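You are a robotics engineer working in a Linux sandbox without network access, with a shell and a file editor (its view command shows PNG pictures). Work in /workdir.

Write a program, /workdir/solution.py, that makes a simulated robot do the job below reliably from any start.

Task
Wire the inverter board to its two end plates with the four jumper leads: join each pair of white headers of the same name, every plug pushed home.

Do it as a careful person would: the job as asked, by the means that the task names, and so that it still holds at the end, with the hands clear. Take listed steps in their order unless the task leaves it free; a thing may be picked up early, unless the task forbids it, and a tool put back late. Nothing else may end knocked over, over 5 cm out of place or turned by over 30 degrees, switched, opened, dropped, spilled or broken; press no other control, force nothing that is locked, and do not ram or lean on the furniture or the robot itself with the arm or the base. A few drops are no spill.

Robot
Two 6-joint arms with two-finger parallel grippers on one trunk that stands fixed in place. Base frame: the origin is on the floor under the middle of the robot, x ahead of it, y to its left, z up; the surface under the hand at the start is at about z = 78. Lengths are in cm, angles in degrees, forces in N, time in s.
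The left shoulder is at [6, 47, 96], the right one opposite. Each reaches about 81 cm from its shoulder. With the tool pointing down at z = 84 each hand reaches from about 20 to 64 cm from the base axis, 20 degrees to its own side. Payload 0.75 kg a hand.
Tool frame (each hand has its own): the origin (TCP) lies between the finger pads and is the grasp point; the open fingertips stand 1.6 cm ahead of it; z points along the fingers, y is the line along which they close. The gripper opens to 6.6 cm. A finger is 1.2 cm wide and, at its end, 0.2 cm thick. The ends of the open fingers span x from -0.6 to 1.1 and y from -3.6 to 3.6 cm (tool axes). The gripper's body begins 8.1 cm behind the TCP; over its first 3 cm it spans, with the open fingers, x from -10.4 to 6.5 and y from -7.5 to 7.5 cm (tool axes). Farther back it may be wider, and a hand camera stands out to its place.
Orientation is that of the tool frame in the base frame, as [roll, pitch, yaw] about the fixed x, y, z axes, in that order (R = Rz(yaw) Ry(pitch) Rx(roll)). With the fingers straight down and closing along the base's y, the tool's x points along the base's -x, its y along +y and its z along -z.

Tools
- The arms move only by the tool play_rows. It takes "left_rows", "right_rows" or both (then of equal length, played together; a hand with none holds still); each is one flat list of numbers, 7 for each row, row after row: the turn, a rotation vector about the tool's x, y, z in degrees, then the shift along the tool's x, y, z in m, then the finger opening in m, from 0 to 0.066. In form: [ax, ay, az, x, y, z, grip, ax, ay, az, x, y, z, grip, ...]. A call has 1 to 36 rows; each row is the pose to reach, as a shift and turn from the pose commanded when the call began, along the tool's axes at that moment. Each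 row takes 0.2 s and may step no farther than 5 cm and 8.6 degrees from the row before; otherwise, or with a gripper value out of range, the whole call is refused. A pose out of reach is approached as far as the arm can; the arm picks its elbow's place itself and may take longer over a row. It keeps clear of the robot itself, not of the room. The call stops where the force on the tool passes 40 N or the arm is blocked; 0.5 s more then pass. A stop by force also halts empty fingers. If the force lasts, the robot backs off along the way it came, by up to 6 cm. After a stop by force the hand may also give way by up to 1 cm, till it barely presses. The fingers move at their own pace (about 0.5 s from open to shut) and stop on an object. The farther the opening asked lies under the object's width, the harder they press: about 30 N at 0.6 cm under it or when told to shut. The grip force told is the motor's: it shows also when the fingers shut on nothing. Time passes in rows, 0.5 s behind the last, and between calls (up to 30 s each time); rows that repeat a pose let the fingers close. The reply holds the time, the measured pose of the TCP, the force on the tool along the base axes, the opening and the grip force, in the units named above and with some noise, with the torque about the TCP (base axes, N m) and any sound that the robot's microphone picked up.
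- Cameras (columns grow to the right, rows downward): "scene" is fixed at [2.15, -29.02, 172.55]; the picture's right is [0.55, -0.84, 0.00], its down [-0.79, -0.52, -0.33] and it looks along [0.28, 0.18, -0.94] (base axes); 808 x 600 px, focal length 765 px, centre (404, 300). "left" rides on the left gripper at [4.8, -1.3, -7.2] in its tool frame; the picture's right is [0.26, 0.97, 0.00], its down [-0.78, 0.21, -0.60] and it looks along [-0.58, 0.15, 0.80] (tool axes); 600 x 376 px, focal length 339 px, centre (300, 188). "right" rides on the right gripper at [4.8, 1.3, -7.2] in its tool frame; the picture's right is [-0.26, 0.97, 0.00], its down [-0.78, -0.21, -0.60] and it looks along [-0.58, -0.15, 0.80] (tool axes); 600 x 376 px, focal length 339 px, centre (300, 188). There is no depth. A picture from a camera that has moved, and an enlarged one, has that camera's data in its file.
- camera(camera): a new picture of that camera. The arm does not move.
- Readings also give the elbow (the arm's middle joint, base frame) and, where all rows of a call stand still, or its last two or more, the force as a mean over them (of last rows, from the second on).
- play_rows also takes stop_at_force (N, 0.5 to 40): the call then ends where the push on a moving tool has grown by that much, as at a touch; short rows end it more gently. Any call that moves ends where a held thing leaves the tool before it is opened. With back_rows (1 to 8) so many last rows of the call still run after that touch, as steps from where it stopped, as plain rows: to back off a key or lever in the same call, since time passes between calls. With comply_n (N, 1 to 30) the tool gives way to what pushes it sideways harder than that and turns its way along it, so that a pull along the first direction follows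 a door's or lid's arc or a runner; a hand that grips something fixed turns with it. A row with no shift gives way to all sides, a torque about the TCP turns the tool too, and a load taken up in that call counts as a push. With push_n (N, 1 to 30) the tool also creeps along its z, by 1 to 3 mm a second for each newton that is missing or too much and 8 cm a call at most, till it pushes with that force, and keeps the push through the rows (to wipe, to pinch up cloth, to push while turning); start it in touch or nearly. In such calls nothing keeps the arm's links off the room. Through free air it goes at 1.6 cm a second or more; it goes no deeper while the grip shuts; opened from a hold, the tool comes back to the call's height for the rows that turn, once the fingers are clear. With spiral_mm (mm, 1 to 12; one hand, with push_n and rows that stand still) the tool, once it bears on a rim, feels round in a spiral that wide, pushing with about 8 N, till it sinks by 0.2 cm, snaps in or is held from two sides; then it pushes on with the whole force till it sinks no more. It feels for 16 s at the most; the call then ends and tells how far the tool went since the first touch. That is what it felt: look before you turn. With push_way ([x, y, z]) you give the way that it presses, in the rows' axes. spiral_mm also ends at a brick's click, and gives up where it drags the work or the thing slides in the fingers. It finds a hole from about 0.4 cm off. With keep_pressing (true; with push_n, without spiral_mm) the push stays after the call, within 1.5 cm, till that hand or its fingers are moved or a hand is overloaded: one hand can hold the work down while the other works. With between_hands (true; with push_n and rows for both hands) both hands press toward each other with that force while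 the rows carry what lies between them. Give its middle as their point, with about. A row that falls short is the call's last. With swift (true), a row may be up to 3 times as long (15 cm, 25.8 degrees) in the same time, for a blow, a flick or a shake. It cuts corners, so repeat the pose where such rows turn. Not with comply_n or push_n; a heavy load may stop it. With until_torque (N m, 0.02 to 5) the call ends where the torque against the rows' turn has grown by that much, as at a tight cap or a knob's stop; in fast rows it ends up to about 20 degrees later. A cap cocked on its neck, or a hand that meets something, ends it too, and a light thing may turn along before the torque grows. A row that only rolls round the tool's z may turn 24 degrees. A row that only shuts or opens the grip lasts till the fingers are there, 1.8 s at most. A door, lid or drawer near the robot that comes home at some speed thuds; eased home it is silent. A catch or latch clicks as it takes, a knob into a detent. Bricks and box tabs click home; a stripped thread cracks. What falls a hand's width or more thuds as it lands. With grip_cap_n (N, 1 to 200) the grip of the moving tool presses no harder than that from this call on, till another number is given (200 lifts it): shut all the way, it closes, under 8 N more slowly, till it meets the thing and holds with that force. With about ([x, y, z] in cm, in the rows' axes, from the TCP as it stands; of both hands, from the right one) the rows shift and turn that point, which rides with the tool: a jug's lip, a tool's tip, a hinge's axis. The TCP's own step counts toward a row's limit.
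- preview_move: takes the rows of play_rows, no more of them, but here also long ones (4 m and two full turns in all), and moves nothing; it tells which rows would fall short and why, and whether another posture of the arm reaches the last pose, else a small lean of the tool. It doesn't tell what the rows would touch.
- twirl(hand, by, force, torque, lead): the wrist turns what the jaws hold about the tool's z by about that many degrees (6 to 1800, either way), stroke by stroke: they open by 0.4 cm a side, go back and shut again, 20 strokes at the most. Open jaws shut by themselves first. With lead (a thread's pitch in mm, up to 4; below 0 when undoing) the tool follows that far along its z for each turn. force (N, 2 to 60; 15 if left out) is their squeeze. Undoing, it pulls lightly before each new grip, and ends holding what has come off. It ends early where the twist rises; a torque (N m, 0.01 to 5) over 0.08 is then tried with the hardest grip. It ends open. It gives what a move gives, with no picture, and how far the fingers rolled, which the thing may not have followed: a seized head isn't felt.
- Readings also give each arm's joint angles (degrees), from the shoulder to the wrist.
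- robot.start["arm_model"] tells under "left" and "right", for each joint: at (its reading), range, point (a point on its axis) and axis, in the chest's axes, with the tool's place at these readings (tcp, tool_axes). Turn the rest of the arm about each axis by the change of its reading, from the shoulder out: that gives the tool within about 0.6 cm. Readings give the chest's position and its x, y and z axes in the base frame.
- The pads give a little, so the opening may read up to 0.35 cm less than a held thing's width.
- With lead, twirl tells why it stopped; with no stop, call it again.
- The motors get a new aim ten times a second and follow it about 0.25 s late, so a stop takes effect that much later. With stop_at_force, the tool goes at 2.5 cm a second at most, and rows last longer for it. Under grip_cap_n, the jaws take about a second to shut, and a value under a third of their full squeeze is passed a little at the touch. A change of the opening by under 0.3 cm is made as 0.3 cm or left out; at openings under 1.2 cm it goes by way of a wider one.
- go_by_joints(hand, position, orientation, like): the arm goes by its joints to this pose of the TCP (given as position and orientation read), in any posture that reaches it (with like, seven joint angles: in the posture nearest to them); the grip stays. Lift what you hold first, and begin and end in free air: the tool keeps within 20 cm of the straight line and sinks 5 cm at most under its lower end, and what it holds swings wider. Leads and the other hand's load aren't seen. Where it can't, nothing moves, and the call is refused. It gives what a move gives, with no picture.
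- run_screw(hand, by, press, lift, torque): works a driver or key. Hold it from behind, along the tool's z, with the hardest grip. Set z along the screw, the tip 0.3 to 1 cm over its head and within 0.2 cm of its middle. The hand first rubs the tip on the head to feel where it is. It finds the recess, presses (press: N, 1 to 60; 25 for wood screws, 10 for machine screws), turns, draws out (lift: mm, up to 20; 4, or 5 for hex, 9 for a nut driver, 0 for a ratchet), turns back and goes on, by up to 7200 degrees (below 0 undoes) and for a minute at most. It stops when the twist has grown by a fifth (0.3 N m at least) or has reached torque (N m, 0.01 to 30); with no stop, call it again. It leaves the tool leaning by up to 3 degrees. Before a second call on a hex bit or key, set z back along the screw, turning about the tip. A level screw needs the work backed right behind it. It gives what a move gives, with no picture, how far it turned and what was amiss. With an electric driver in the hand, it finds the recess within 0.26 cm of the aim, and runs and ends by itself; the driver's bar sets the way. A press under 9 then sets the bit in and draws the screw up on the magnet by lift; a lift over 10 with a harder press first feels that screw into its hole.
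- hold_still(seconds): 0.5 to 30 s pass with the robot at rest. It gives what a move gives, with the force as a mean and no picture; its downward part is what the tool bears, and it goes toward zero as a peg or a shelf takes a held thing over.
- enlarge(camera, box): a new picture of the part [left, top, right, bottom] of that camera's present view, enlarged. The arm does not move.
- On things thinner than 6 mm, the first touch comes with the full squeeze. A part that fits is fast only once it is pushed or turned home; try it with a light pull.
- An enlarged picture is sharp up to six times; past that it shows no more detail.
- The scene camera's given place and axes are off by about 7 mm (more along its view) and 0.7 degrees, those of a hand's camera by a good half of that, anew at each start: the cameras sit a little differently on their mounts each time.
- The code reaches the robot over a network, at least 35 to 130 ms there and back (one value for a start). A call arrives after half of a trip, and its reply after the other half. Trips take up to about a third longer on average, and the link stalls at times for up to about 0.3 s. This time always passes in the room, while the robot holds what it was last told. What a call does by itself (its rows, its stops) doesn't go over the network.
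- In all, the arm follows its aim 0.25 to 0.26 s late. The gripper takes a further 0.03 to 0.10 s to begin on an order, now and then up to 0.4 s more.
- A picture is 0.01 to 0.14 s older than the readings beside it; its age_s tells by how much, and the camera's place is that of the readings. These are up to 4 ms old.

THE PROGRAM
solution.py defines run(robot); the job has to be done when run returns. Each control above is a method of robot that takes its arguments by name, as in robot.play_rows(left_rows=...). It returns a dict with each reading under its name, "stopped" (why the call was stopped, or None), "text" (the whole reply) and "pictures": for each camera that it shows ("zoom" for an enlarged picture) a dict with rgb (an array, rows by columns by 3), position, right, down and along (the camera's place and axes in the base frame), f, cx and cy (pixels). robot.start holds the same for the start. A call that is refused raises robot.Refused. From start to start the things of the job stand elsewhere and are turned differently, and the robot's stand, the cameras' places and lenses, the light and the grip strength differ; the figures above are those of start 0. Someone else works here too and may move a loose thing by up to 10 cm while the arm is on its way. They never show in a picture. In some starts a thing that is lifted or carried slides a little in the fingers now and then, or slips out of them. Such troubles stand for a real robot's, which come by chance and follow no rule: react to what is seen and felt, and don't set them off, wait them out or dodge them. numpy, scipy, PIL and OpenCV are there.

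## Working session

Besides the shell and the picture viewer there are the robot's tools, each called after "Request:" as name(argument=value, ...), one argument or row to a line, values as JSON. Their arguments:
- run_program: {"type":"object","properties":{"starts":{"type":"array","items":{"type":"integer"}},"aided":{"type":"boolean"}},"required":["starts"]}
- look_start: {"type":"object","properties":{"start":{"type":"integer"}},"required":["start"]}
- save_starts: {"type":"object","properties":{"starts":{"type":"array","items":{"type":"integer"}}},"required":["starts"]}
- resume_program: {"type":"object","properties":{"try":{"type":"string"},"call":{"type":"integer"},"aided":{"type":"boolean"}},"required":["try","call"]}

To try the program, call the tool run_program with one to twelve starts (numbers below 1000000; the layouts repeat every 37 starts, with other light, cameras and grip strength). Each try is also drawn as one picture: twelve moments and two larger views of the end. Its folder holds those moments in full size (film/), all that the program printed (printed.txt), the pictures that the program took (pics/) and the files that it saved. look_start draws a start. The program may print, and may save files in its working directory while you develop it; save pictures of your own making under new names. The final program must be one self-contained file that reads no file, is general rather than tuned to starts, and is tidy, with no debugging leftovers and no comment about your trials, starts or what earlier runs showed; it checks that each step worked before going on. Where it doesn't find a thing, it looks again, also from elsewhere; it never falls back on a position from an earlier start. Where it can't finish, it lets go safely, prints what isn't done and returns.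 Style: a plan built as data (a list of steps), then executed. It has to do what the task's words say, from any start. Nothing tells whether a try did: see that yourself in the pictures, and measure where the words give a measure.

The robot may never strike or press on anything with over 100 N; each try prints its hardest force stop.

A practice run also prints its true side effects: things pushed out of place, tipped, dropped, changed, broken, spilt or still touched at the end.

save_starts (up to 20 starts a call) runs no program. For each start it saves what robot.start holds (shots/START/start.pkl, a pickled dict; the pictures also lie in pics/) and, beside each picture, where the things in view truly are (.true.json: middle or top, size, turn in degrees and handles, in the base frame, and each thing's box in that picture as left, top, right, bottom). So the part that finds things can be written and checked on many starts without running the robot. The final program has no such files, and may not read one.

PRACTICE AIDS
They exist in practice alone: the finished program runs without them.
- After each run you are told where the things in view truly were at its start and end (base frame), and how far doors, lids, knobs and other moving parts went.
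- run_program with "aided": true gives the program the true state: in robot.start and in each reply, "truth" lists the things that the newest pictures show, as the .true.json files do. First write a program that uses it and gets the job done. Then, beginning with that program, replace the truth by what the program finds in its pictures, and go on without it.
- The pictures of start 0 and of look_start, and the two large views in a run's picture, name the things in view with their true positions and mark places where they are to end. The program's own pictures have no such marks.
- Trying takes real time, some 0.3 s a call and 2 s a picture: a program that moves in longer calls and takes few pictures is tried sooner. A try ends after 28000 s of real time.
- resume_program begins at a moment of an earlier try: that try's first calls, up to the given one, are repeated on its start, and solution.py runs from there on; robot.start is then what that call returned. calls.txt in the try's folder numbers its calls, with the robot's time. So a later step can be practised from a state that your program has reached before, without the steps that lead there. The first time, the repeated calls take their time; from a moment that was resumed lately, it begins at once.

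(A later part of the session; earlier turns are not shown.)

```bash
cd /workdir && cat src/30_vision.py src/35_shapes.py src/40_hand.py
```

```text
# ---------------------------------------------------------------- fitting shapes to pictures

WHITE, BRIGHT, GREEN = 0, 1, 2      # channels: the least and the greatest of the three colours, and green
BORDER = 150                        # the farthest that an outline is slid, in pixels


class View:
    """A picture with its camera. What is found in it is in the base frame as that hand reads it."""

    def __init__(self, picture):
        self.rgb = np.asarray(picture['rgb'], np.float32)
        axes = np.array([picture['right'], picture['down'], picture['along']], float).T
        self.pose = frame(Rotation.from_matrix(axes).as_matrix(), picture['position'])
        self.eye = self.pose[:3, 3]
        self.f = float(picture['f'])
        self.centre = np.array([picture['cx'], picture['cy']], float)
        self.size = np.array(self.rgb.shape[1::-1])
        smooth = cv2.GaussianBlur(self.rgb, (0, 0), 0.7)
        self.channels = [smooth.min(2), smooth.max(2), smooth[..., 1].copy()]
        self.hidden = np.zeros(self.rgb.shape[:2], np.uint8)
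        self.slopes = {}

    def local(self, points):
        return (np.asarray(points, float) - self.eye) @ self.pose[:3, :3]

    def pixels(self, points):
        p = self.local(points)
        return self.centre + self.f * p[..., :2] / np.maximum(p[..., 2:], 0.3)

    def rays(self, pixels):
        flat = (np.asarray(pixels, float) - self.centre) / self.f
        return unit(np.concatenate([flat, np.ones_like(flat[..., :1])], -1)) @ self.pose[:3, :3].T

    def on_level(self, pixels, height):
        rays = self.rays(pixels)
        return self.eye + rays * (height - self.eye[2]) / np.minimum(rays[..., 2:], -1e-3)

    def scale(self, point):
        """Pixels per cm at a point."""
        return self.f / max(self.local(point)[2], 0.3)

    def hide(self, corners, margin=3):
        """Mark the part of the picture that a convex body covers."""
        hull = cv2.convexHull(np.clip(self.pixels(corners), -2e4, 2e4).astype(np.int32))
        cv2.fillConvexPoly(self.hidden, hull, 1)
        cv2.polylines(self.hidden, [hull], True, 1, 2 * margin)

    def shows(self, pixels, border=3):
        inside = np.all((pixels > border) & (pixels < self.size - border), -1)
        u = np.clip(pixels, 0, self.size - 1).astype(int)
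        return inside & (self.hidden[u[..., 1], u[..., 0]] == 0)

    def slope(self, channel, blur):
        """The channel's gradient, squashed to a length under one, with an empty border."""
        if (channel, blur) not in self.slopes:
            image = cv2.GaussianBlur(self.channels[channel], (0, 0), blur)
            g = np.dstack([cv2.Sobel(image, -1, 1, 0, scale=1 / 8), cv2.Sobel(image, -1, 0, 1, scale=1 / 8)])
            g /= np.linalg.norm(g, axis=2, keepdims=True) + 8 / blur
            g[self.hidden > 0] = 0
            self.slopes[channel, blur] = np.pad(g, ((BORDER, BORDER), (BORDER, BORDER), (0, 0)))
        return self.slopes[channel, blur]


def lookup(image, pixels):
    u = (pixels - 0.5).astype(np.float32)
    return cv2.remap(image, u[..., 0], u[..., 1], cv2.INTER_LINEAR, borderMode=cv2.BORDER_REPLICATE)


class Part:
    """A convex piece of a shape, lighter (sign 1) or darker (-1) than what lies round it."""

    def __init__(self, name, corners, channel=WHITE, sign=1, facing=None, behind=(), keep=None):
        self.name, self.corners = name, np.array(corners, float)
        self.channel, self.sign, self.facing, self.behind, self.keep = channel, sign, facing, behind, keep


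def moved(shape, T, tag):
    """A copy of a shape at pose T, with its parts' names tagged."""
    return [Part((tag, part.name), place(T, part.corners), part.channel, part.sign,
                 None if part.facing is None else T[:3, :3] @ part.facing, [(tag, name) for name in part.behind])
            for part in shape]


def block(x, y, z, bevel=0.0):
    """Corners of a box with bevelled edges, given its three ranges."""
    corners = []
    for ends in itertools.product((0, 1), repeat=3):
        corner = np.array([span[end] for span, end in zip((x, y, z), ends)], float)
        inward = bevel * (1 - 2 * np.array(ends))
        corners += [corner + inward * (1 - axis) for axis in np.eye(3)] if bevel else [corner]
    return np.array(corners)


def outside(hull, pixels, margin):
    """Which pixels lie farther than margin outside a convex polygon."""
    edges = np.roll(hull, -1, 0) - hull
    normals = edges[:, ::-1] * [1, -1] / (np.linalg.norm(edges, axis=1, keepdims=True) + 1e-9)
    normals *= np.sign(np.sum(normals * (hull - hull.mean(0)), 1, keepdims=True))
    return np.max(np.sum((pixels[:, None] - hull) * normals, 2), 1) > margin


class Outline:
    """Points on the edges that a shape at pose T shows in a view, with their light-to-dark normals."""

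    def __init__(self, view, shape, T, spacing=4.0):
        hulls, rows = {}, [np.zeros((0, 7))]
        for part in shape:
            world = place(T, part.corners)
            flat = view.pixels(world)
            if view.local(world)[:, 2].min() < 1.5 or (flat.max(0) < 0).any() or (flat.min(0) > view.size).any():
                continue
            if part.facing is not None and unit(view.eye - world[0]) @ T[:3, :3] @ part.facing < 0.12:
                continue
            order = cv2.convexHull(flat.astype(np.float32), returnPoints=False).ravel()
            hulls[part.name] = part.corners[order], flat[order]
        for index, part in enumerate(shape):
            if part.name not in hulls:
                continue
            corners, flat = hulls[part.name]
            along = np.roll(flat, -1, 0) - flat
            lengths = np.linalg.norm(along, axis=1)
            counts = np.where(lengths > 4, np.clip(lengths // spacing, 1, 60), 0).astype(int)
            edge = np.repeat(np.arange(len(flat)), counts)
            if not len(edge):
                continue
            share = np.concatenate([(np.arange(n) + 0.75) / (n + 0.5) for n in counts])[:, None]
            points = corners[edge] + share * (np.roll(corners, -1, 0) - corners)[edge]
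            normals = along[edge, ::-1] * [1, -1] / lengths[edge, None]
            normals *= part.sign * np.sign(np.sum(normals * (flat[edge] - flat.mean(0)), 1, keepdims=True))
            pixels = view.pixels(place(T, points))
            good = view.shows(pixels)
            for name in part.behind:
                if name in hulls:
                    good &= outside(hulls[name][1], pixels, 1.5)
            if part.keep:
                good &= part.keep(points)
            rows.append(np.c_[points, normals, np.full((len(edge), 2), [part.channel, index])][good])
        table = np.vstack(rows)
        self.view, self.points, self.normals = view, table[:, :3], table[:, 3:5]
        self.channel, self.part = table[:, 5].astype(int), table[:, 6].astype(int)
        self.pixels = view.pixels(place(T, self.points))

    def measure(self, reach):
        """For each point, how far along its normal the picture's edge lies (nan where there is none)."""
        if not len(self.points):
            return np.zeros(0)
        steps = np.arange(-reach - 1.5, reach + 1.51, 0.5)
        line = self.pixels[:, None] + self.normals[:, None] * steps[:, None]
        side = self.normals[:, None, ::-1] * [1, -1]
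        profile = np.zeros(line.shape[:2])
        for channel in np.unique(self.channel):
            rows = self.channel == channel
            profile[rows] = sum(lookup(self.view.channels[channel], line[rows] + k * side[rows]) for k in (-1.5, 0, 1.5)) / 3
        drop, steps = (profile[:, :-4] - profile[:, 4:]) / 2, steps[2:-2]
        before, here, after = drop[:, :-2], drop[:, 1:-1], drop[:, 2:]
        merit = np.where((here >= before) & (here > after) & (here > 2.0), np.sqrt(np.abs(here)), 0)
        merit = merit * np.exp(-0.5 * (steps[1:-1] / reach) ** 2)
        best = np.arange(len(drop)), merit.argmax(1)
        fine = 0.25 * (before[best] - after[best]) / np.minimum(before[best] - 2 * here[best] + after[best], -1e-6)
        return np.where(merit[best] > 0, steps[1:-1][best[1]] + fine, np.nan)

    def slide(self, reach, blur):
        """The shift in the picture that best lays the outline on edges, and how well (0 to 1)."""
        reach = int(reach)
        total = np.zeros((2 * reach + 1, 2 * reach + 1), np.float32)
        for channel in np.unique(self.channel):
            slope = self.view.slope(channel, blur)
            rows = self.channel == channel
            for (u, v), normal in zip(self.pixels[rows].astype(int) + BORDER - reach, self.normals[rows].astype(np.float32)):
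                total += np.maximum(-slope[v:v + 2 * reach + 1, u:u + 2 * reach + 1] @ normal, 0) ** 2
        v, u = np.unravel_index(total.argmax(), total.shape)
        return np.array([u - reach, v - reach], float), total[v, u] / (len(self.points) + 10)


class Fit:
    """A pose found by fit(), with the share of each part's outline that lies on edges."""

    def __init__(self, pose, shape, parts, hits, spread):
        self.pose, self.spread = pose, spread
        self.count = len(hits)
        self.score = hits.sum() / (len(hits) + 5)
        self.merit = 3 * hits.sum() - 2 * len(hits)
        self.parts = {shape[i].name: hits[parts == i].mean() for i in np.unique(parts)}

    def support(self, name, unseen=0.0):
        return self.parts.get(name, unseen)


def fit(views, shape, T, sigma, reaches, prior=None, axes=np.eye(3)):
    """Move a shape from pose T onto the edges in the views.

    reaches are the search widths (cm) of the rounds; sigma (cm, degrees; along axes) ties the pose to prior.
    """
    prior = T if prior is None else prior
    sigma = np.r_[np.ones(3) * sigma[0], np.radians(np.ones(3) * sigma[1])]
    tie = np.kron(np.eye(2), axes.T) / sigma[:, None]
    bloom, normal = 0.0, np.eye(7)
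    for reach in reaches:
        seen = []
        for view in views:
            outline = Outline(view, shape, T)
            width = max(2.0, reach * view.scale(T[:3, 3]))
            found = outline.measure(width)
            good = np.isfinite(found)
            edges = outline.pixels[good] + outline.normals[good] * found[good, None]
            seen.append((view, outline.points[good], outline.normals[good], edges, max(0.5, width / 4)))
        for _ in range(4):
            rows, wants = [np.c_[tie, np.zeros(6)], np.eye(7)[6:] / 0.3], [tie @ offset(T, prior), [-bloom / 0.3]]
            for view, points, normals, edges, noise in seen:
                world = place(T, points)
                p = view.local(world)
                pull = np.c_[normals, -np.sum(normals * p[:, :2], 1) / p[:, 2]] * view.f / p[:, 2:] @ view.pose[:3, :3].T
                miss = np.sum((edges - view.pixels(world)) * normals, 1) - bloom
                weight = 1 / (1 + (miss / noise / 1.5) ** 2) / (2 * noise)
                rows.append(np.c_[pull, np.cross(world - T[:3, 3], pull), np.ones(len(p))] * weight[:, None])
                wants.append(miss * weight)
            A = np.vstack(rows)
            normal = A.T @ A
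            step = np.linalg.solve(normal, A.T @ np.concatenate(wants))
            T, bloom = nudge(T, step), bloom + step[6]
    outlines = [Outline(view, shape, T) for view in views]
    hits = np.concatenate([np.abs(outline.measure(2.5) - bloom) < 1.0 for outline in outlines])
    spread = np.sqrt(np.diag(np.linalg.inv(normal)))
    return Fit(T, shape, np.concatenate([outline.part for outline in outlines]), hits, spread)


def seek(view, shape, poses, reach, keep=1, blur=1.5):
    """The best few of these poses, each first slid across the view by up to reach cm."""
    ranked = []
    for T in poses:
        scale = view.scale(T[:3, 3])
        move, merit = Outline(view, shape, T, 4 * blur).slide(min(reach * scale, BORDER), blur)
        ranked.append((merit, shift(view.pose[:3, :2] @ move / scale) @ T))
    return [T for _, T in sorted(ranked, key=lambda entry: -entry[0])[:keep]]


# ---------------------------------------------------------------- the parts' shapes

# A plug's x is its key side (the one with the stripe and the rib), its z points to its tip.
NOSE_TIP = np.array([0, 0, 0.978])
PIVOT = np.array([0, 0, -0.8])                              # about where it turns between the fingers
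PLUG_BODY = block((-0.426, 0.426), (-0.538, 0.538), (-0.978, 0.098), 0.06)
PLUG_NOSE = np.vstack([block((-0.313, 0.313), (-0.47, 0.47), (0.098, 0.88)),
                       block((-0.313, 0.313), (-0.4, 0.4), (0.88, 0.978))])
STRIPE = block((0.437, 0.437), (-0.183, 0.183), (-0.91, 0.044))
PLUG = [Part('body', PLUG_BODY, behind=['nose']), Part('nose', PLUG_NOSE, behind=['body']),
        Part('stripe', STRIPE, sign=-1, facing=X)]
STUB = [[0.13 * np.cos(a), 0.13 * np.sin(a), z] for a in np.arange(8) * np.pi / 4 for z in (-2.2, -0.978)]
WIRED_PLUG = PLUG + [Part('wire', STUB, GREEN, -1, behind=['body'], keep=lambda p: np.abs(p[:, 2] + 1.6) < 0.55)]
WIRE = 19.0                                                 # length of a lead between its plugs

# The jig's z is up and its x points away from the robot; its origin is on the line of the headers' mouths.
SLOTS = np.array([18.0, 14.0, 8.0, 4.0, -4.0, -8.0, -14.0, -18.0])
RIM = 2.4                                                   # height of the mouths over the bench
HEADER = block((-0.614, 0.484), (-0.644, 0.644), (-1.015, 0.0), 0.02)
MOUTH = block((-0.35, 0.33), (-0.49, 0.49), (-0.015, -0.015))
LABEL = block((-2.477, -1.471), (-1.5, 1.5), (-1.8, -1.8))
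SEATED = frame(np.diag([-1.0, 1.0, -1.0]), [0, 0, 0.1])     # a plug that is home, in its header's frame


def socketed(height):
    """A plug that stands so high over its seat, with the header round it."""
    header = place(inverse(SEATED), HEADER - height * Z)
    return [Part('body', PLUG_BODY, behind=['header']), Part('header', header, behind=['body']), PLUG[2]]


def jig_shape(origin, plugged=()):
    """Headers, labels and the plugs that are in, with the point y = origin as their origin."""
    parts = []
    for slot, y in enumerate(SLOTS - origin):
        parts += [Part(('header', slot), HEADER + y * Y, behind=[('plug', slot)]),
                  Part(('label', slot), LABEL + y * Y, BRIGHT)]
        if slot in plugged:
            parts.append(Part(('plug', slot), place(SEATED, PLUG_BODY) + y * Y, behind=[('header', slot)]))
    return parts


def finger_corners(width, side, length):
    """The last length cm of one finger, in the tool frame."""
    return [[x, side * (width / 2 + y), 1.6 - back] for back in (0, length)
            for x in (-0.25 - 0.354 * back, 0.75 + 0.188 * back) for y in (0.095 * back, 0.166 + 0.454 * back)]


def finger_shape(width):
    return [Part(side, finger_corners(width, side, 2.0), BRIGHT, -1, keep=lambda p: p[:, 2] > -0.35) for side in (1, -1)]


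# Outer points of the gripper without its fingertips: fingers, rail, camera, mount and wrist.
GRIPPER = np.vstack([finger_corners(2.2, 1, 3.0)[4:], finger_corners(2.2, -1, 3.0)[4:],
                     block((-2.7, 3.1), (-3.7, 3.7), (-5.0, -5.0)), block((-2.2, 2.2), (-3.8, 3.8), (-8.0, -10.5)),
                     block((-1.6, 1.6), (-5.7, 5.7), (-8.0, -10.5)), block((-1.0, 1.0), (-7.6, 7.6), (-8.0, -10.5)),
                     block((-11.2, -7.0), (-2.4, 2.4), (-10.5, -14.5)), block((-3.5, 3.5), (-3.5, 3.5), (-16.0, -22.0))])
CAMERA = block((0.2, 2.0), (-0.9, 0.9), (-1.6, 0.0))        # its housing, from the camera's place

# What stands on the bench, as boxes in the jig's frame: bench, plate, boards, parts, chart.
FIXTURES = np.array([[(-99, -99, -99), (99, 99, -RIM)], [(-3.2, -21.2, -9), (12, 21.2, -1.7)],
                     [(-1.4, -20, -9), (12, 20, -1.0)], [(2.3, -21, -9), (12, 21, 3.0)], [(11, -1, -9), (30, 21, 10.2)]])


# ---------------------------------------------------------------- a hand with its camera

def pointing(heading, tilt):
    """Tool axes: tilted from straight down toward a heading, with the camera on the opposite side."""
    z = np.sin(np.radians(tilt)) * unit(heading) - np.cos(np.radians(tilt)) * Z
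    return axes_from(-unit(heading), z)


class Hand(Arm):
    """An arm with its camera. fingers is where that camera sees the tool, in the tool frame as read."""
    PICTURE = np.array([600.0, 376.0])

    def __init__(self, robot, side):
        super().__init__(robot, side)
        self.camera = inverse(self.pose) @ View(robot.start['pictures'][side]).pose
        self.focal = robot.start['pictures'][side]['f']
        self.fingers = np.eye(4)

    def view(self, picture, mask=True):
        view = View(picture)
        view.tool = view.pose @ inverse(self.camera)
        for side in (1, -1) * mask:
            view.hide(place(view.tool @ self.fingers, finger_corners(self.width, side, 6.0)))
        return view

    def enlarged(self, corner, zoom):
        box = [float(v) for v in (*corner, *(corner + self.PICTURE / zoom))]
        return self.robot.enlarge(camera=self.side, box=box)['pictures']['zoom']

    def look(self, at=None, zoom=1.0, mask=True):
        """A new view; with at and zoom, enlarged round that point."""
        if at is None:
            return self.view(self.robot.camera(camera=self.side)['pictures'][self.side], mask)
        p = place(inverse(self.pose @ self.camera), at)
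        size = self.PICTURE / zoom
        corner = np.clip(self.PICTURE / 2 + self.focal * p[:2] / p[2] - size / 2, 0, self.PICTURE - size)
        return self.view(self.enlarged(corner, zoom), mask)

    def scan(self, points, zoom):
        """The whole picture at zoom times the size, filled in with enlargements where it shows these points."""
        picture = dict(self.robot.camera(camera=self.side)['pictures'][self.side])
        plain = self.view(picture)
        pixels = plain.pixels(points)
        rgb = cv2.resize(plain.rgb, None, fx=zoom, fy=zoom, interpolation=cv2.INTER_CUBIC)
        width, height = plain.size
        for i, j in np.unique((pixels[plain.shows(pixels)] * zoom // plain.size).astype(int), axis=0):
            tile = np.asarray(self.enlarged(self.PICTURE * (i, j) / zoom, zoom)['rgb'], np.float32)
            patch = rgb[j * height:(j + 1) * height, i * width:(i + 1) * width]
            patch[:] = tile * patch.mean((0, 1)) / tile.mean((0, 1))
        picture.update(rgb=rgb, f=plain.f * zoom, cx=plain.centre[0] * zoom, cy=plain.centre[1] * zoom)
        return self.view(picture)

    def vantage(self, target, heading, slant, distance):
        """The tool pose from which the camera sees target above the fingers, slant degrees from straight down."""
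        axes = pointing(heading, slant - 19)
        eye = target - distance * pointing(heading, slant)[:, 2]
        return frame(axes, eye - axes @ self.camera[:3, 3])

    def find_fingers(self):
        """Measure where the camera sees the fingertips; the bench has to be behind them."""
        view = self.look(place(self.pose, [0.25, 0, 1.2]), 2.2, mask=False)
        shape = finger_shape(self.width)
        ray = unit(view.tool[:3, 3] - view.eye)
        starts = seek(view, shape, [shift(ray * d) @ view.tool for d in np.arange(-0.9, 1.0, 0.3)], 1.0, keep=2)
        best = max((fit([view], shape, T, (1.0, 0.4), (0.1, 0.06, 0.03, 0.02)) for T in starts), key=lambda f: f.score)
        DBG('fingers', view, shape, best, inverse(view.tool) @ best.pose)
        if best.score < 0.7:
            raise Trouble('the fingertips were not found in the picture')
        self.fingers = inverse(view.tool) @ best.pose

    def retreat(self, distance):
        """Draw the fingers back along themselves, or else upward and toward the shoulder."""
        home = unit(self.chain.points[0] - self.pose[:3, 3])
        ways = [shift(distance * unit(way)) @ self.pose for way in (-self.pose[:3, 2], Z - self.pose[:3, 2] + home, Z + 2 * home)]
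        self.go(next((T for T in ways if self.reach(T) > 2), ways[0]), pace=1.0)

    def room(self, T, boxes):
        """The gripper's least distance from these boxes with the tool at pose T, both in the jig's frame."""
        points = place(T, np.vstack([GRIPPER, CAMERA + self.camera[:3, 3]]))[:, None]
        beyond = np.maximum(boxes[:, 0] - points, points - boxes[:, 1])
        return (np.linalg.norm(np.maximum(beyond, 0), axis=2) + np.minimum(beyond.max(2), 0)).min()
```

```bash
cd /workdir && cat src/50_jig.py src/55_leads.py src/70_station.py
```

```text
# ---------------------------------------------------------------- finding the jig

def jig_guesses(view, slots, count=10):
    """Level poses of the jig that put these headers and labels on light patches, behind the mat's edge."""
    xs, ys = np.arange(28, 66, 0.25), np.arange(-50, 50, 0.25)

    def laid_flat(image, height):
        pixels = view.pixels(np.stack(np.broadcast_arrays(xs[:, None], ys, height), -1))
        return np.where(view.shows(pixels), np.log(lookup(cv2.blur(image, (3, 3)), pixels) + 30), np.nan)

    def stands_out(image, size, sides):
        middle = cv2.blur(np.nan_to_num(image), size)
        steps = np.sort([middle - np.roll(image, (-dx, -dy), (0, 1)) for dx, dy in sides], 0)
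        return cv2.dilate(np.clip(np.nan_to_num(steps[len(steps) // 4]), 0, 0.4), np.ones((3, 3)))

    warmth = laid_flat(view.rgb[..., 0], BENCH + 0.6) - laid_flat(view.rgb[..., 1], BENCH + 0.6)
    signs = [(stands_out(laid_flat(view.channels[WHITE], BENCH + 2), (3, 3), [(5, 0), (-4, 0), (0, 7), (0, -7)]), 0, 0),
             (stands_out(laid_flat(view.channels[BRIGHT], BENCH + 0.6), (9, 3), [(3, 0), (-4, 0)]), -2, 0),
             (stands_out(warmth, (3, 3), [(-8, 0), (-12, 0)]), -2, 2),
             (stands_out(warmth, (3, 3), [(-8, 0), (-12, 0)]), -2, -2)]
    found = []
    for yaw, stretch in itertools.product(np.arange(-10, 11, 2.0), (0.93, 1.0, 1.07)):
        total = 0
        for y, (image, dx, dy) in itertools.product((SLOTS[slots] - SLOTS[slots].mean()) * stretch, signs):
            move = np.round(place(turn(Z, yaw), [dx, y + dy, 0])[:2] / 0.25).astype(int)
            total = total + np.roll(image, -move, (0, 1))
        for i, j in np.argwhere((total == cv2.dilate(total, np.ones((9, 9)))) & (total > 0.6 * total.max())):
            found.append((total[i, j], shift([xs[i], ys[j], BENCH + RIM]) @ turn(Z, yaw)))
    guesses = []
    for _, T in sorted(found, key=lambda entry: -entry[0]):
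        if len(guesses) < count and all(gap(T, other)[0] > 1.5 for other in guesses):
            guesses.append(T)
    return [T @ shift(-SLOTS[slots].mean() * Y) for T in guesses]


def fit_jig(view, guess, slots, reach, plugged=()):
    """The jig's pose near a guess: first from these slots alone, then from all that the view shows."""
    middle = SLOTS[slots].mean()
    whole = jig_shape(middle, plugged)
    near = [part for part in whole if part.name[1] in slots]
    T = guess @ shift(middle * Y)
    ray = T[:3, 3] - view.eye
    poses = [shift(ray * depth) @ nudge(T, np.r_[0, 0, 0, unit(ray) * np.radians(roll)])
             for depth in (-0.08, -0.04, 0, 0.04, 0.08) for roll in (-4, -2, 0, 2, 4)]
    fits = [fit([view], near, start, (2, 4), (0.25, 0.2, 0.12, 0.08)) for start in seek(view, near, poses, reach, 2)]
    best = max(fits, key=lambda f: f.score)
    if best.score > 0.3:
        best = fit([view], whole, best.pose, (2, 4), (0.3, 0.2, 0.12, 0.08, 0.05), prior=T)
    best.pose = best.pose @ shift(-middle * Y)
    best.slots = [slot for slot in range(len(SLOTS))
                  if max(best.support(('header', slot)), best.support(('label', slot))) > 0.55]
    return best


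def levelled(T):
    """The jig's pose with its known height and without tilt."""
    return frame(axes_from(T[:3, 0], Z), [T[0, 3], T[1, 3], BENCH + RIM])


def label_likeness(view, jig, first, second):
    """How alike two labels are in print and colour; zero where either is hidden."""
    across, along = np.meshgrid(np.linspace(-2.4, -1.55, 14), np.linspace(-1.35, 1.35, 44))
    prints, hues = [], []
    for slot in first, second:
        pixels = view.pixels(place(jig, np.dstack([across, along + SLOTS[slot], np.full_like(along, -1.8)])))
        if view.shows(pixels).mean() < 0.9:
            return 0.0
        patch = cv2.GaussianBlur(lookup(view.rgb, pixels), (0, 0), 1.0)
        ink = patch.max(2) - patch.max(2).mean()
        prints.append(ink / np.sqrt(np.mean(ink ** 2) + 60))
        paper = np.percentile(patch, 80, axis=(0, 1))
        hues.append(paper / paper.max())
    return np.mean(prints[0] * prints[1]) - np.abs(hues[0] - hues[1]).sum()


# ---------------------------------------------------------------- finding plugs and leads

class Ground:
    """A patch of the bench as a view shows it, laid flat. Places on it are in the jig's frame."""
    CELLS = 16      # to the cm

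    def __init__(self, view, jig, x_range, y_range, height):
        self.view, self.jig, self.height = view, jig, height - RIM
        self.corner = np.array([x_range[0], y_range[0]])
        xs, ys = np.arange(*x_range, 1 / self.CELLS), np.arange(*y_range, 1 / self.CELLS)
        self.points = np.stack(np.broadcast_arrays(xs[:, None], ys, self.height), -1)
        self.pixels = view.pixels(place(jig, self.points))
        self.seen = view.shows(self.pixels)

    def disc(self, width):
        return cv2.getStructuringElement(cv2.MORPH_ELLIPSE, (int(width * self.CELLS) | 1,) * 2)

    def by_mat(self):
        """Which places have the mat round them; its colour is taken from in front of the jig."""
        colour = np.log(cv2.blur(lookup(self.view.rgb, self.pixels), (5, 5)) + 15)
        front = self.seen & np.all(np.abs(self.points[..., :2] - [-9, 0]) < [5, 25], -1)
        off = colour - np.median(colour[front], 0)
        mat = self.seen & (np.ptp(off, axis=2) < 0.25) & (np.abs(off[..., 1]) < 0.6)
        return cv2.blur(mat.astype(np.float32), (4 * self.CELLS,) * 2) > 0.2

    def white_spots(self, allowed=True):
        """Places (base frame) of the white things of about a plug's width, the fattest first."""
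        white = lookup(self.view.channels[WHITE], self.pixels)
        around = cv2.morphologyEx(cv2.morphologyEx(white, cv2.MORPH_CLOSE, self.disc(0.7)), cv2.MORPH_OPEN, self.disc(2.8))
        mask = (white > 1.15 * around + 22) & self.seen
        depth = cv2.GaussianBlur(cv2.distanceTransform(mask.astype(np.uint8), cv2.DIST_L2, 3), (0, 0), 2) / self.CELLS
        peaks = np.argwhere((depth == cv2.dilate(depth, self.disc(1.2))) & (depth > 0.22) & allowed)
        spots = []
        for cell in sorted(map(tuple, peaks), key=lambda cell: -depth[cell]):
            if all(np.linalg.norm(self.points[cell] - spot) > 0.6 for spot in spots):
                spots.append(self.points[cell])
        return [place(self.jig, spot) for spot in spots]

    def wire_map(self):
        """From 0 to 1: how much darker than the mat beside it each place is."""
        green = lookup(self.view.channels[GREEN], self.pixels)
        mat = cv2.morphologyEx(np.minimum(green, 1.2 * np.median(green[self.seen])), cv2.MORPH_CLOSE, self.disc(0.9))
        return np.where(self.seen, np.clip(2 - 2 * green / (mat + 1), 0, 1), 0.3).astype(np.float32)

    def sample(self, image, points):
        return lookup(image, (points[..., :2] - self.corner)[..., ::-1] * self.CELLS + 0.5)


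def resting(axes, view, spot, level):
    """The plug with these axes that the view shows at spot and whose lowest corner is on that level."""
    height = level - (np.vstack([PLUG_BODY, PLUG_NOSE]) @ axes[2]).min()
    return frame(axes, view.on_level(view.pixels(spot), height))


def flat_attitudes():
    return [axes_from(Z, place(turn(Z, yaw), X)) for yaw in range(0, 360, 12)]


def standing_attitudes(view, spot, toward):
    """Ways, with the stripe in view, in which a plug may stand at the end of a wire that arches toward +y or -y."""
    usual = frame(axes_from([-0.92, -0.15 * toward, 0.35], [-0.35, 0.58 * toward, -0.72]))
    poses = [usual @ turn(X, a) @ turn(Y, b) @ turn(Z, c)
             for a, b, c in itertools.product(range(-36, 37, 12), range(-30, 31, 15), range(-36, 37, 18))]
    return [T[:3, :3] for T in poses if T[:3, 0] @ unit(view.eye - spot) > 0.4]


def find_plug(view, poses, reach, sigma=(1.5, (5, 5, 12))):
    """The best fit of a plug near any of these poses, whichever way it is rolled."""
    reaches = (0.15, 0.1, 0.06, 0.03)
    fits = [fit([view], WIRED_PLUG, T, sigma, reaches) for T in seek(view, WIRED_PLUG, poses, reach, 3)]
    best = max(fits, key=lambda f: f.merit)
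    if best.score > 0.3:
        others = [best.pose @ turn(X, flip) @ turn(Z, roll) for flip in (0, 180) for roll in (0, 90, 180, 270)]
        best = max([best] + [fit([view], WIRED_PLUG, T, sigma, reaches) for T in others], key=lambda f: f.merit)
    return best


def find_standing(view, spot, toward, level):
    """The best fit of a plug that stands near spot, on that level or a little over it."""
    poses = [resting(axes, view, spot, level + height) for axes in standing_attitudes(view, spot, toward) for height in (0, 0.7)]
    fits = [fit([view], WIRED_PLUG, T, (1.0, 8), (0.15, 0.1, 0.06, 0.03)) for T in seek(view, WIRED_PLUG, poses, 0.5, 8)]
    best = max(fits, key=lambda f: f.merit * (f.support('stripe') > 0.6), default=None)
    return best and fit([view], WIRED_PLUG, best.pose, (1.0, 8), (0.1, 0.06, 0.03, 0.02))


def find_plugs(ground, allowed, attitudes, limit=24):
    """The fits of all plugs on a patch of ground. attitudes(spot) gives the ways one might lie there."""
    view, found = ground.view, []
    for spot in ground.white_spots(allowed)[:limit]:
        pixel = view.pixels(spot)[None]
        hulls = [cv2.convexHull(view.pixels(place(f.pose, np.vstack([PLUG_BODY, PLUG_NOSE]))).astype(np.float32))
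                 for f in found]
        if any(cv2.pointPolygonTest(hull, tuple(map(float, pixel[0])), False) > 0 for hull in hulls):
            continue
        level = spot[2] - ground.height - RIM
        best = find_plug(view, [resting(axes, view, spot, level) for axes in attitudes(spot)], 0.8)
        if best.score > 0.5 and all(gap(best.pose, f.pose)[0] > 0.8 for f in found):
            found.append(best)
    return found


class Lead:
    """A loose lead: its plugs' poses and the course of its wire, in the jig's frame."""

    def __init__(self, plugs, wire):
        self.plugs, self.wire = plugs, wire
        bodies = [place(T, np.outer(np.linspace(-1, 1, 9), Z))[:, :2] for T in plugs]
        self.course = np.vstack([wire, *bodies])
        self.under = []         # the leads that lie on this one


def trace(ground, darkness, A, B):
    """The wire's course from plug A to plug B, and how well the picture bears it out."""
    share = np.linspace(0, 1, 77)[:, None]
    a, b = place(A, -Z), place(B, -Z)
    handles = a, a - A[:3, 2] * WIRE / 3.3, b - B[:3, 2] * WIRE / 3.3, b
    curve = sum(weight * share ** k * (1 - share) ** (3 - k) * point
                for k, (weight, point) in enumerate(zip((1, 3, 3, 1), handles)))[:, :2]
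    steps = np.gradient(curve, axis=0)
    length = np.linalg.norm(steps, axis=1).sum()
    if abs(length - WIRE) > 2.5:
        return curve, 0.0
    across = unit(steps)[:, ::-1] * [1, -1]
    bends = np.sin(np.pi * share * np.arange(1, 5)).T[:, :, None] * across
    for blur, step in ((0.5, 0.25), (0.2, 0.08), (0.08, 0.03)):
        image = cv2.GaussianBlur(darkness, (0, 0), blur * ground.CELLS)
        for order in (0, 1, 0, 1, 2, 3) * 2:
            amounts = np.arange(-5, 6) * step / (order + 1)
            tries = curve + amounts[:, None, None] * bends[order]
            curve = tries[np.argmax(ground.sample(image, tries).mean(1) - 0.003 * np.abs(amounts) * (order + 1))]
    return curve, ground.sample(image, curve[None]).mean() - 0.04 * abs(length - WIRE)


def wire_on(view, plug):
    """Whether a wire runs over the top of a plug that lies flat."""
    axes = axes_from(Z, plug[:3, 2])
    along, across = np.meshgrid(np.linspace(-0.9, 0.9, 25), np.linspace(-0.38, 0.38, 11))
    top = np.dstack([np.full_like(along, 0.4), across, along])
    green = lookup(view.channels[GREEN], view.pixels(place(frame(axes, plug[:3, 3]), top)))
    return np.mean(green < 0.42 * np.percentile(green, 80)) > 0.05


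def find_leads(view, jig):
    """The loose leads that lie flat round the jig."""
    ground = Ground(view, jig, (-24, 10), (-44, 44), 0.3)
    off_jig = (ground.points[..., 0] < -3.0) | (np.abs(ground.points[..., 1]) > 21)
    fits = find_plugs(ground, off_jig & ground.by_mat(), lambda spot: flat_attitudes())
    plugs = []
    for found in fits:
        T, eye = inverse(jig) @ found.pose, place(inverse(jig), view.eye)
        ray = T[:3, 3] - eye
        plugs.append(frame(T[:3, :3], eye + ray * (0.44 - RIM - eye[2]) / ray[2]))
    darkness = ground.wire_map()
    joins = [(*trace(ground, darkness, plugs[i], plugs[j]), i, j) for i, j in itertools.combinations(range(len(plugs)), 2)]
    leads, used = [], set()
    for wire, merit, i, j in sorted(joins, key=lambda entry: -entry[1]):
        if merit > 0.35 and not used & {i, j}:
            leads.append(Lead([plugs[i], plugs[j]], wire))
            leads[-1].merit = merit; leads[-1].fits = fits[i], fits[j]
            used |= {i, j}
    for i in set(range(len(plugs))) - used:
        if fits[i].score > 0.7 and fits[i].support('wire') > 0.6:
            leads.append(Lead([plugs[i]], place(plugs[i], np.outer(np.linspace(-1, -1 - WIRE, 77), Z))[:, :2]))
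            leads[-1].merit = 0; leads[-1].fits = fits[i],
    for lead, other in itertools.permutations(leads, 2):
        for T in lead.plugs:
            local = place(inverse(T), np.c_[other.wire, np.full(len(other.wire), T[2, 3])])
            if np.any((np.abs(local[:, 2]) < 0.9) & (np.linalg.norm(local[:, :2], axis=1) < 0.5)):
                lower, upper = (lead, other) if wire_on(view, jig @ T) else (other, lead)
                lower.under.append(upper)
    DBG('leads', view, jig, leads, fits)
    return leads


# ---------------------------------------------------------------- one hand's work

FACINGS = (0, 43), (-20, 35), (20, 50), (0, 25)     # veer and slant of the near looks at the headers
PUSHES = 4, 9, 14, 19, 24, 28                       # forces that a plug is pushed home with, in turn
HOME = 0.1                                          # the most that a plug may stand over its seat


def grasp(lean, depth=0.0):
    """The tool's pose in a plug's frame: on the body's sides, leaning from the key side toward the wire."""
    axes = axes_from(X + Z, [-np.cos(np.radians(lean)), 0, np.sin(np.radians(lean))])
    tips = [-depth, 0, -0.26 - 0.5 * np.cos(np.radians(lean))]
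    return frame(axes, tips - axes @ [0.25, 0, 1.6])


def eased(plug, degrees):
    """A plug's pose turned about its body so that the line of the grip is nearer to level by so much."""
    y = plug[:3, 1] * np.sign(plug[2, 1] + 1e-9)
    return turn_about(place(plug, -0.5 * Z), np.cross(Z, y), min(degrees, np.degrees(np.arcsin(y[2])))) @ plug


def lies_flat(plug):
    return abs(plug[2, 2]) < 0.35


def lowest(plug):
    return place(plug, np.vstack([PLUG_BODY, PLUG_NOSE]))[:, 2].min()


def side_slots(sign):
    return [slot for slot, y in enumerate(SLOTS) if y * sign > 0]


class Station:
    """One hand and the four headers on its side. Poses are as this hand reads them."""

    def __init__(self, hand, pairs, plugged):
        self.hand = hand
        self.pairs = pairs      # for each side, the pairs of slots to be joined, with the end plate's first
        self.plugged = plugged  # for each slot that has a plug in it, on either side, whether that is home
        self.slots = side_slots(hand.sign)
        self.jig = None
        self.held = None        # the held plug's pose in the tool frame
        self.origin = None      # the poses of the tool and of that plug when it was taken
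        self.target = None      # the pose of the header that it is to go into
        self.least_lean = None  # the flattest that the tool may lie there

    # ---- getting about

    def header(self, slot):
        return self.jig @ shift(SLOTS[slot] * Y)

    def spare(self, slot, lean):
        """Degrees to spare in the joints on the way to a header with a plug that is held at this lean."""
        header = self.header(slot)
        return min(self.hand.reach(header @ SEATED @ grasp(lean)),
                   self.hand.reach(header @ shift([-4, 0, 4]) @ SEATED @ grasp(lean + 9)))

    def obstacles(self):
        """Boxes in the jig's frame round what stands fast, and round the wires, which give way."""
        headers = [[(-0.7, y - 0.7, -9), (0.6, y + 0.7, 1.2 * (slot in self.plugged))] for slot, y in enumerate(SLOTS)]
        wires = [[(-0.5, SLOTS[max(pair)], -9), (2.0, SLOTS[min(pair)], 8.5)]
                 for pairs in self.pairs.values() for pair in pairs if set(pair) <= set(self.plugged)]
        wires += [[(-0.2, SLOTS[slot] - 0.2, -9), (0.2, SLOTS[slot] + 0.2, 5.0)] for slot in self.plugged]
        return np.vstack([FIXTURES, headers]), np.array([FIXTURES[0], *wires])

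    def travel(self, T, grip=None):
        """Go to pose T by a way that keeps clear of the jig and of the wires that stand on it."""
        hand = self.hand
        ends = [place(pose, hand.TIP) for pose in (hand.pose, T)]
        front = np.inf if self.jig is None else self.jig[0, 3] - 7
        drawn = [np.array([min(p[0], front) if p[2] < BENCH + 15 else p[0], p[1], p[2]]) for p in ends]
        high = [np.array([p[0], p[1], max(p[2], BENCH + 15)]) for p in drawn]
        hand.go(T, [drawn[0], *high, drawn[1]], grip)
        hand.renew_aim()

    def overlook(self, x, y):
        return frame(pointing(-self.hand.sign * Y, -5), [x, y, BENCH + 26])

    def stand_by(self, ahead=-11.5, aside=36):
        """Go high up and to the side, from where the camera sees along the jig's front."""
        sign = self.hand.sign
        x, y = (41, 30 * sign) if self.jig is None else place(self.jig, [ahead, aside * sign, 0])[:2]
        self.travel(self.overlook(x, y), OPEN)

    def back_off(self):
        """Put down what is held and draw the hand back from whatever it is at."""
        hand = self.hand
        self.put_back()
        if place(hand.pose, hand.TIP)[2] < BENCH + 6:
            self.let_go()

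    def withdraw(self):
        for _ in range(3):
            try:
                self.back_off()
                return self.stand_by()
            except Trouble as trouble:
                print(f'{self.hand.side} hand, drawing back: {trouble}')

    # ---- the jig

    def search_jig(self, view):
        fits = [fit_jig(view, guess, self.slots, 0.8, self.plugged) for guess in jig_guesses(view, self.slots)]
        best = max(fits, key=lambda f: (len(f.slots), f.score), default=None)
        if best:
            DBG('jig', view, jig_shape(0, self.plugged), best, best.pose)
        return best.pose if best and len(best.slots) >= 6 and best.score > 0.5 else None

    def find_jig(self):
        hand = self.hand
        everywhere = np.array(list(itertools.product(range(30, 64, 2), range(-44, 44, 2), [BENCH])))
        for x, y in ((41, 30), (48, 26), (33, 26), (41, 42), (44, 16)):
            self.travel(self.overlook(x, y * hand.sign), OPEN)
            found = self.search_jig(hand.scan(everywhere, 2))
            if found is not None:
                self.jig = levelled(found)
                return
        raise Trouble('the jig was not found')

    def face_headers(self, veer, slant):
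        """A near view of this side's headers and labels, and the jig's pose in it or None."""
        hand = self.hand
        middle = SLOTS[self.slots].mean() * Y
        self.travel(hand.vantage(place(self.jig, middle), place(turn(Z, veer * hand.sign), X), slant, 21), OPEN)
        view = hand.scan(place(self.jig, np.outer(np.linspace(1, 21, 11) * hand.sign, Y) - X), 2)
        found = fit_jig(view, self.jig, self.slots, 3.0, self.plugged)
        DBG('face', view, jig_shape(0, self.plugged), found, found.pose)
        if len(set(found.slots) & set(self.slots)) < 3:
            return view, None
        self.jig = levelled(found.pose @ shift(middle)) @ shift(-middle)
        return view, found.pose

    def read_labels(self):
        """Pair each header of the end plate with the board's header of the same name."""
        outer, inner, *board = sorted(self.slots, key=lambda slot: -abs(SLOTS[slot]))
        choices = [[(outer, board[0]), (inner, board[1])], [(outer, board[1]), (inner, board[0])]]
        votes = np.zeros(2)
        for veer, slant in FACINGS:
            view, jig = self.face_headers(veer, slant)
            if jig is not None:
                votes += [sum(label_likeness(view, jig, *pair) for pair in choice) for choice in choices]
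            DBG('votes', votes)
            if np.ptp(votes) > 0.8:
                self.pairs[self.hand.side] = choices[votes.argmax()]
                return
        raise Trouble('the labels could not be read')
```

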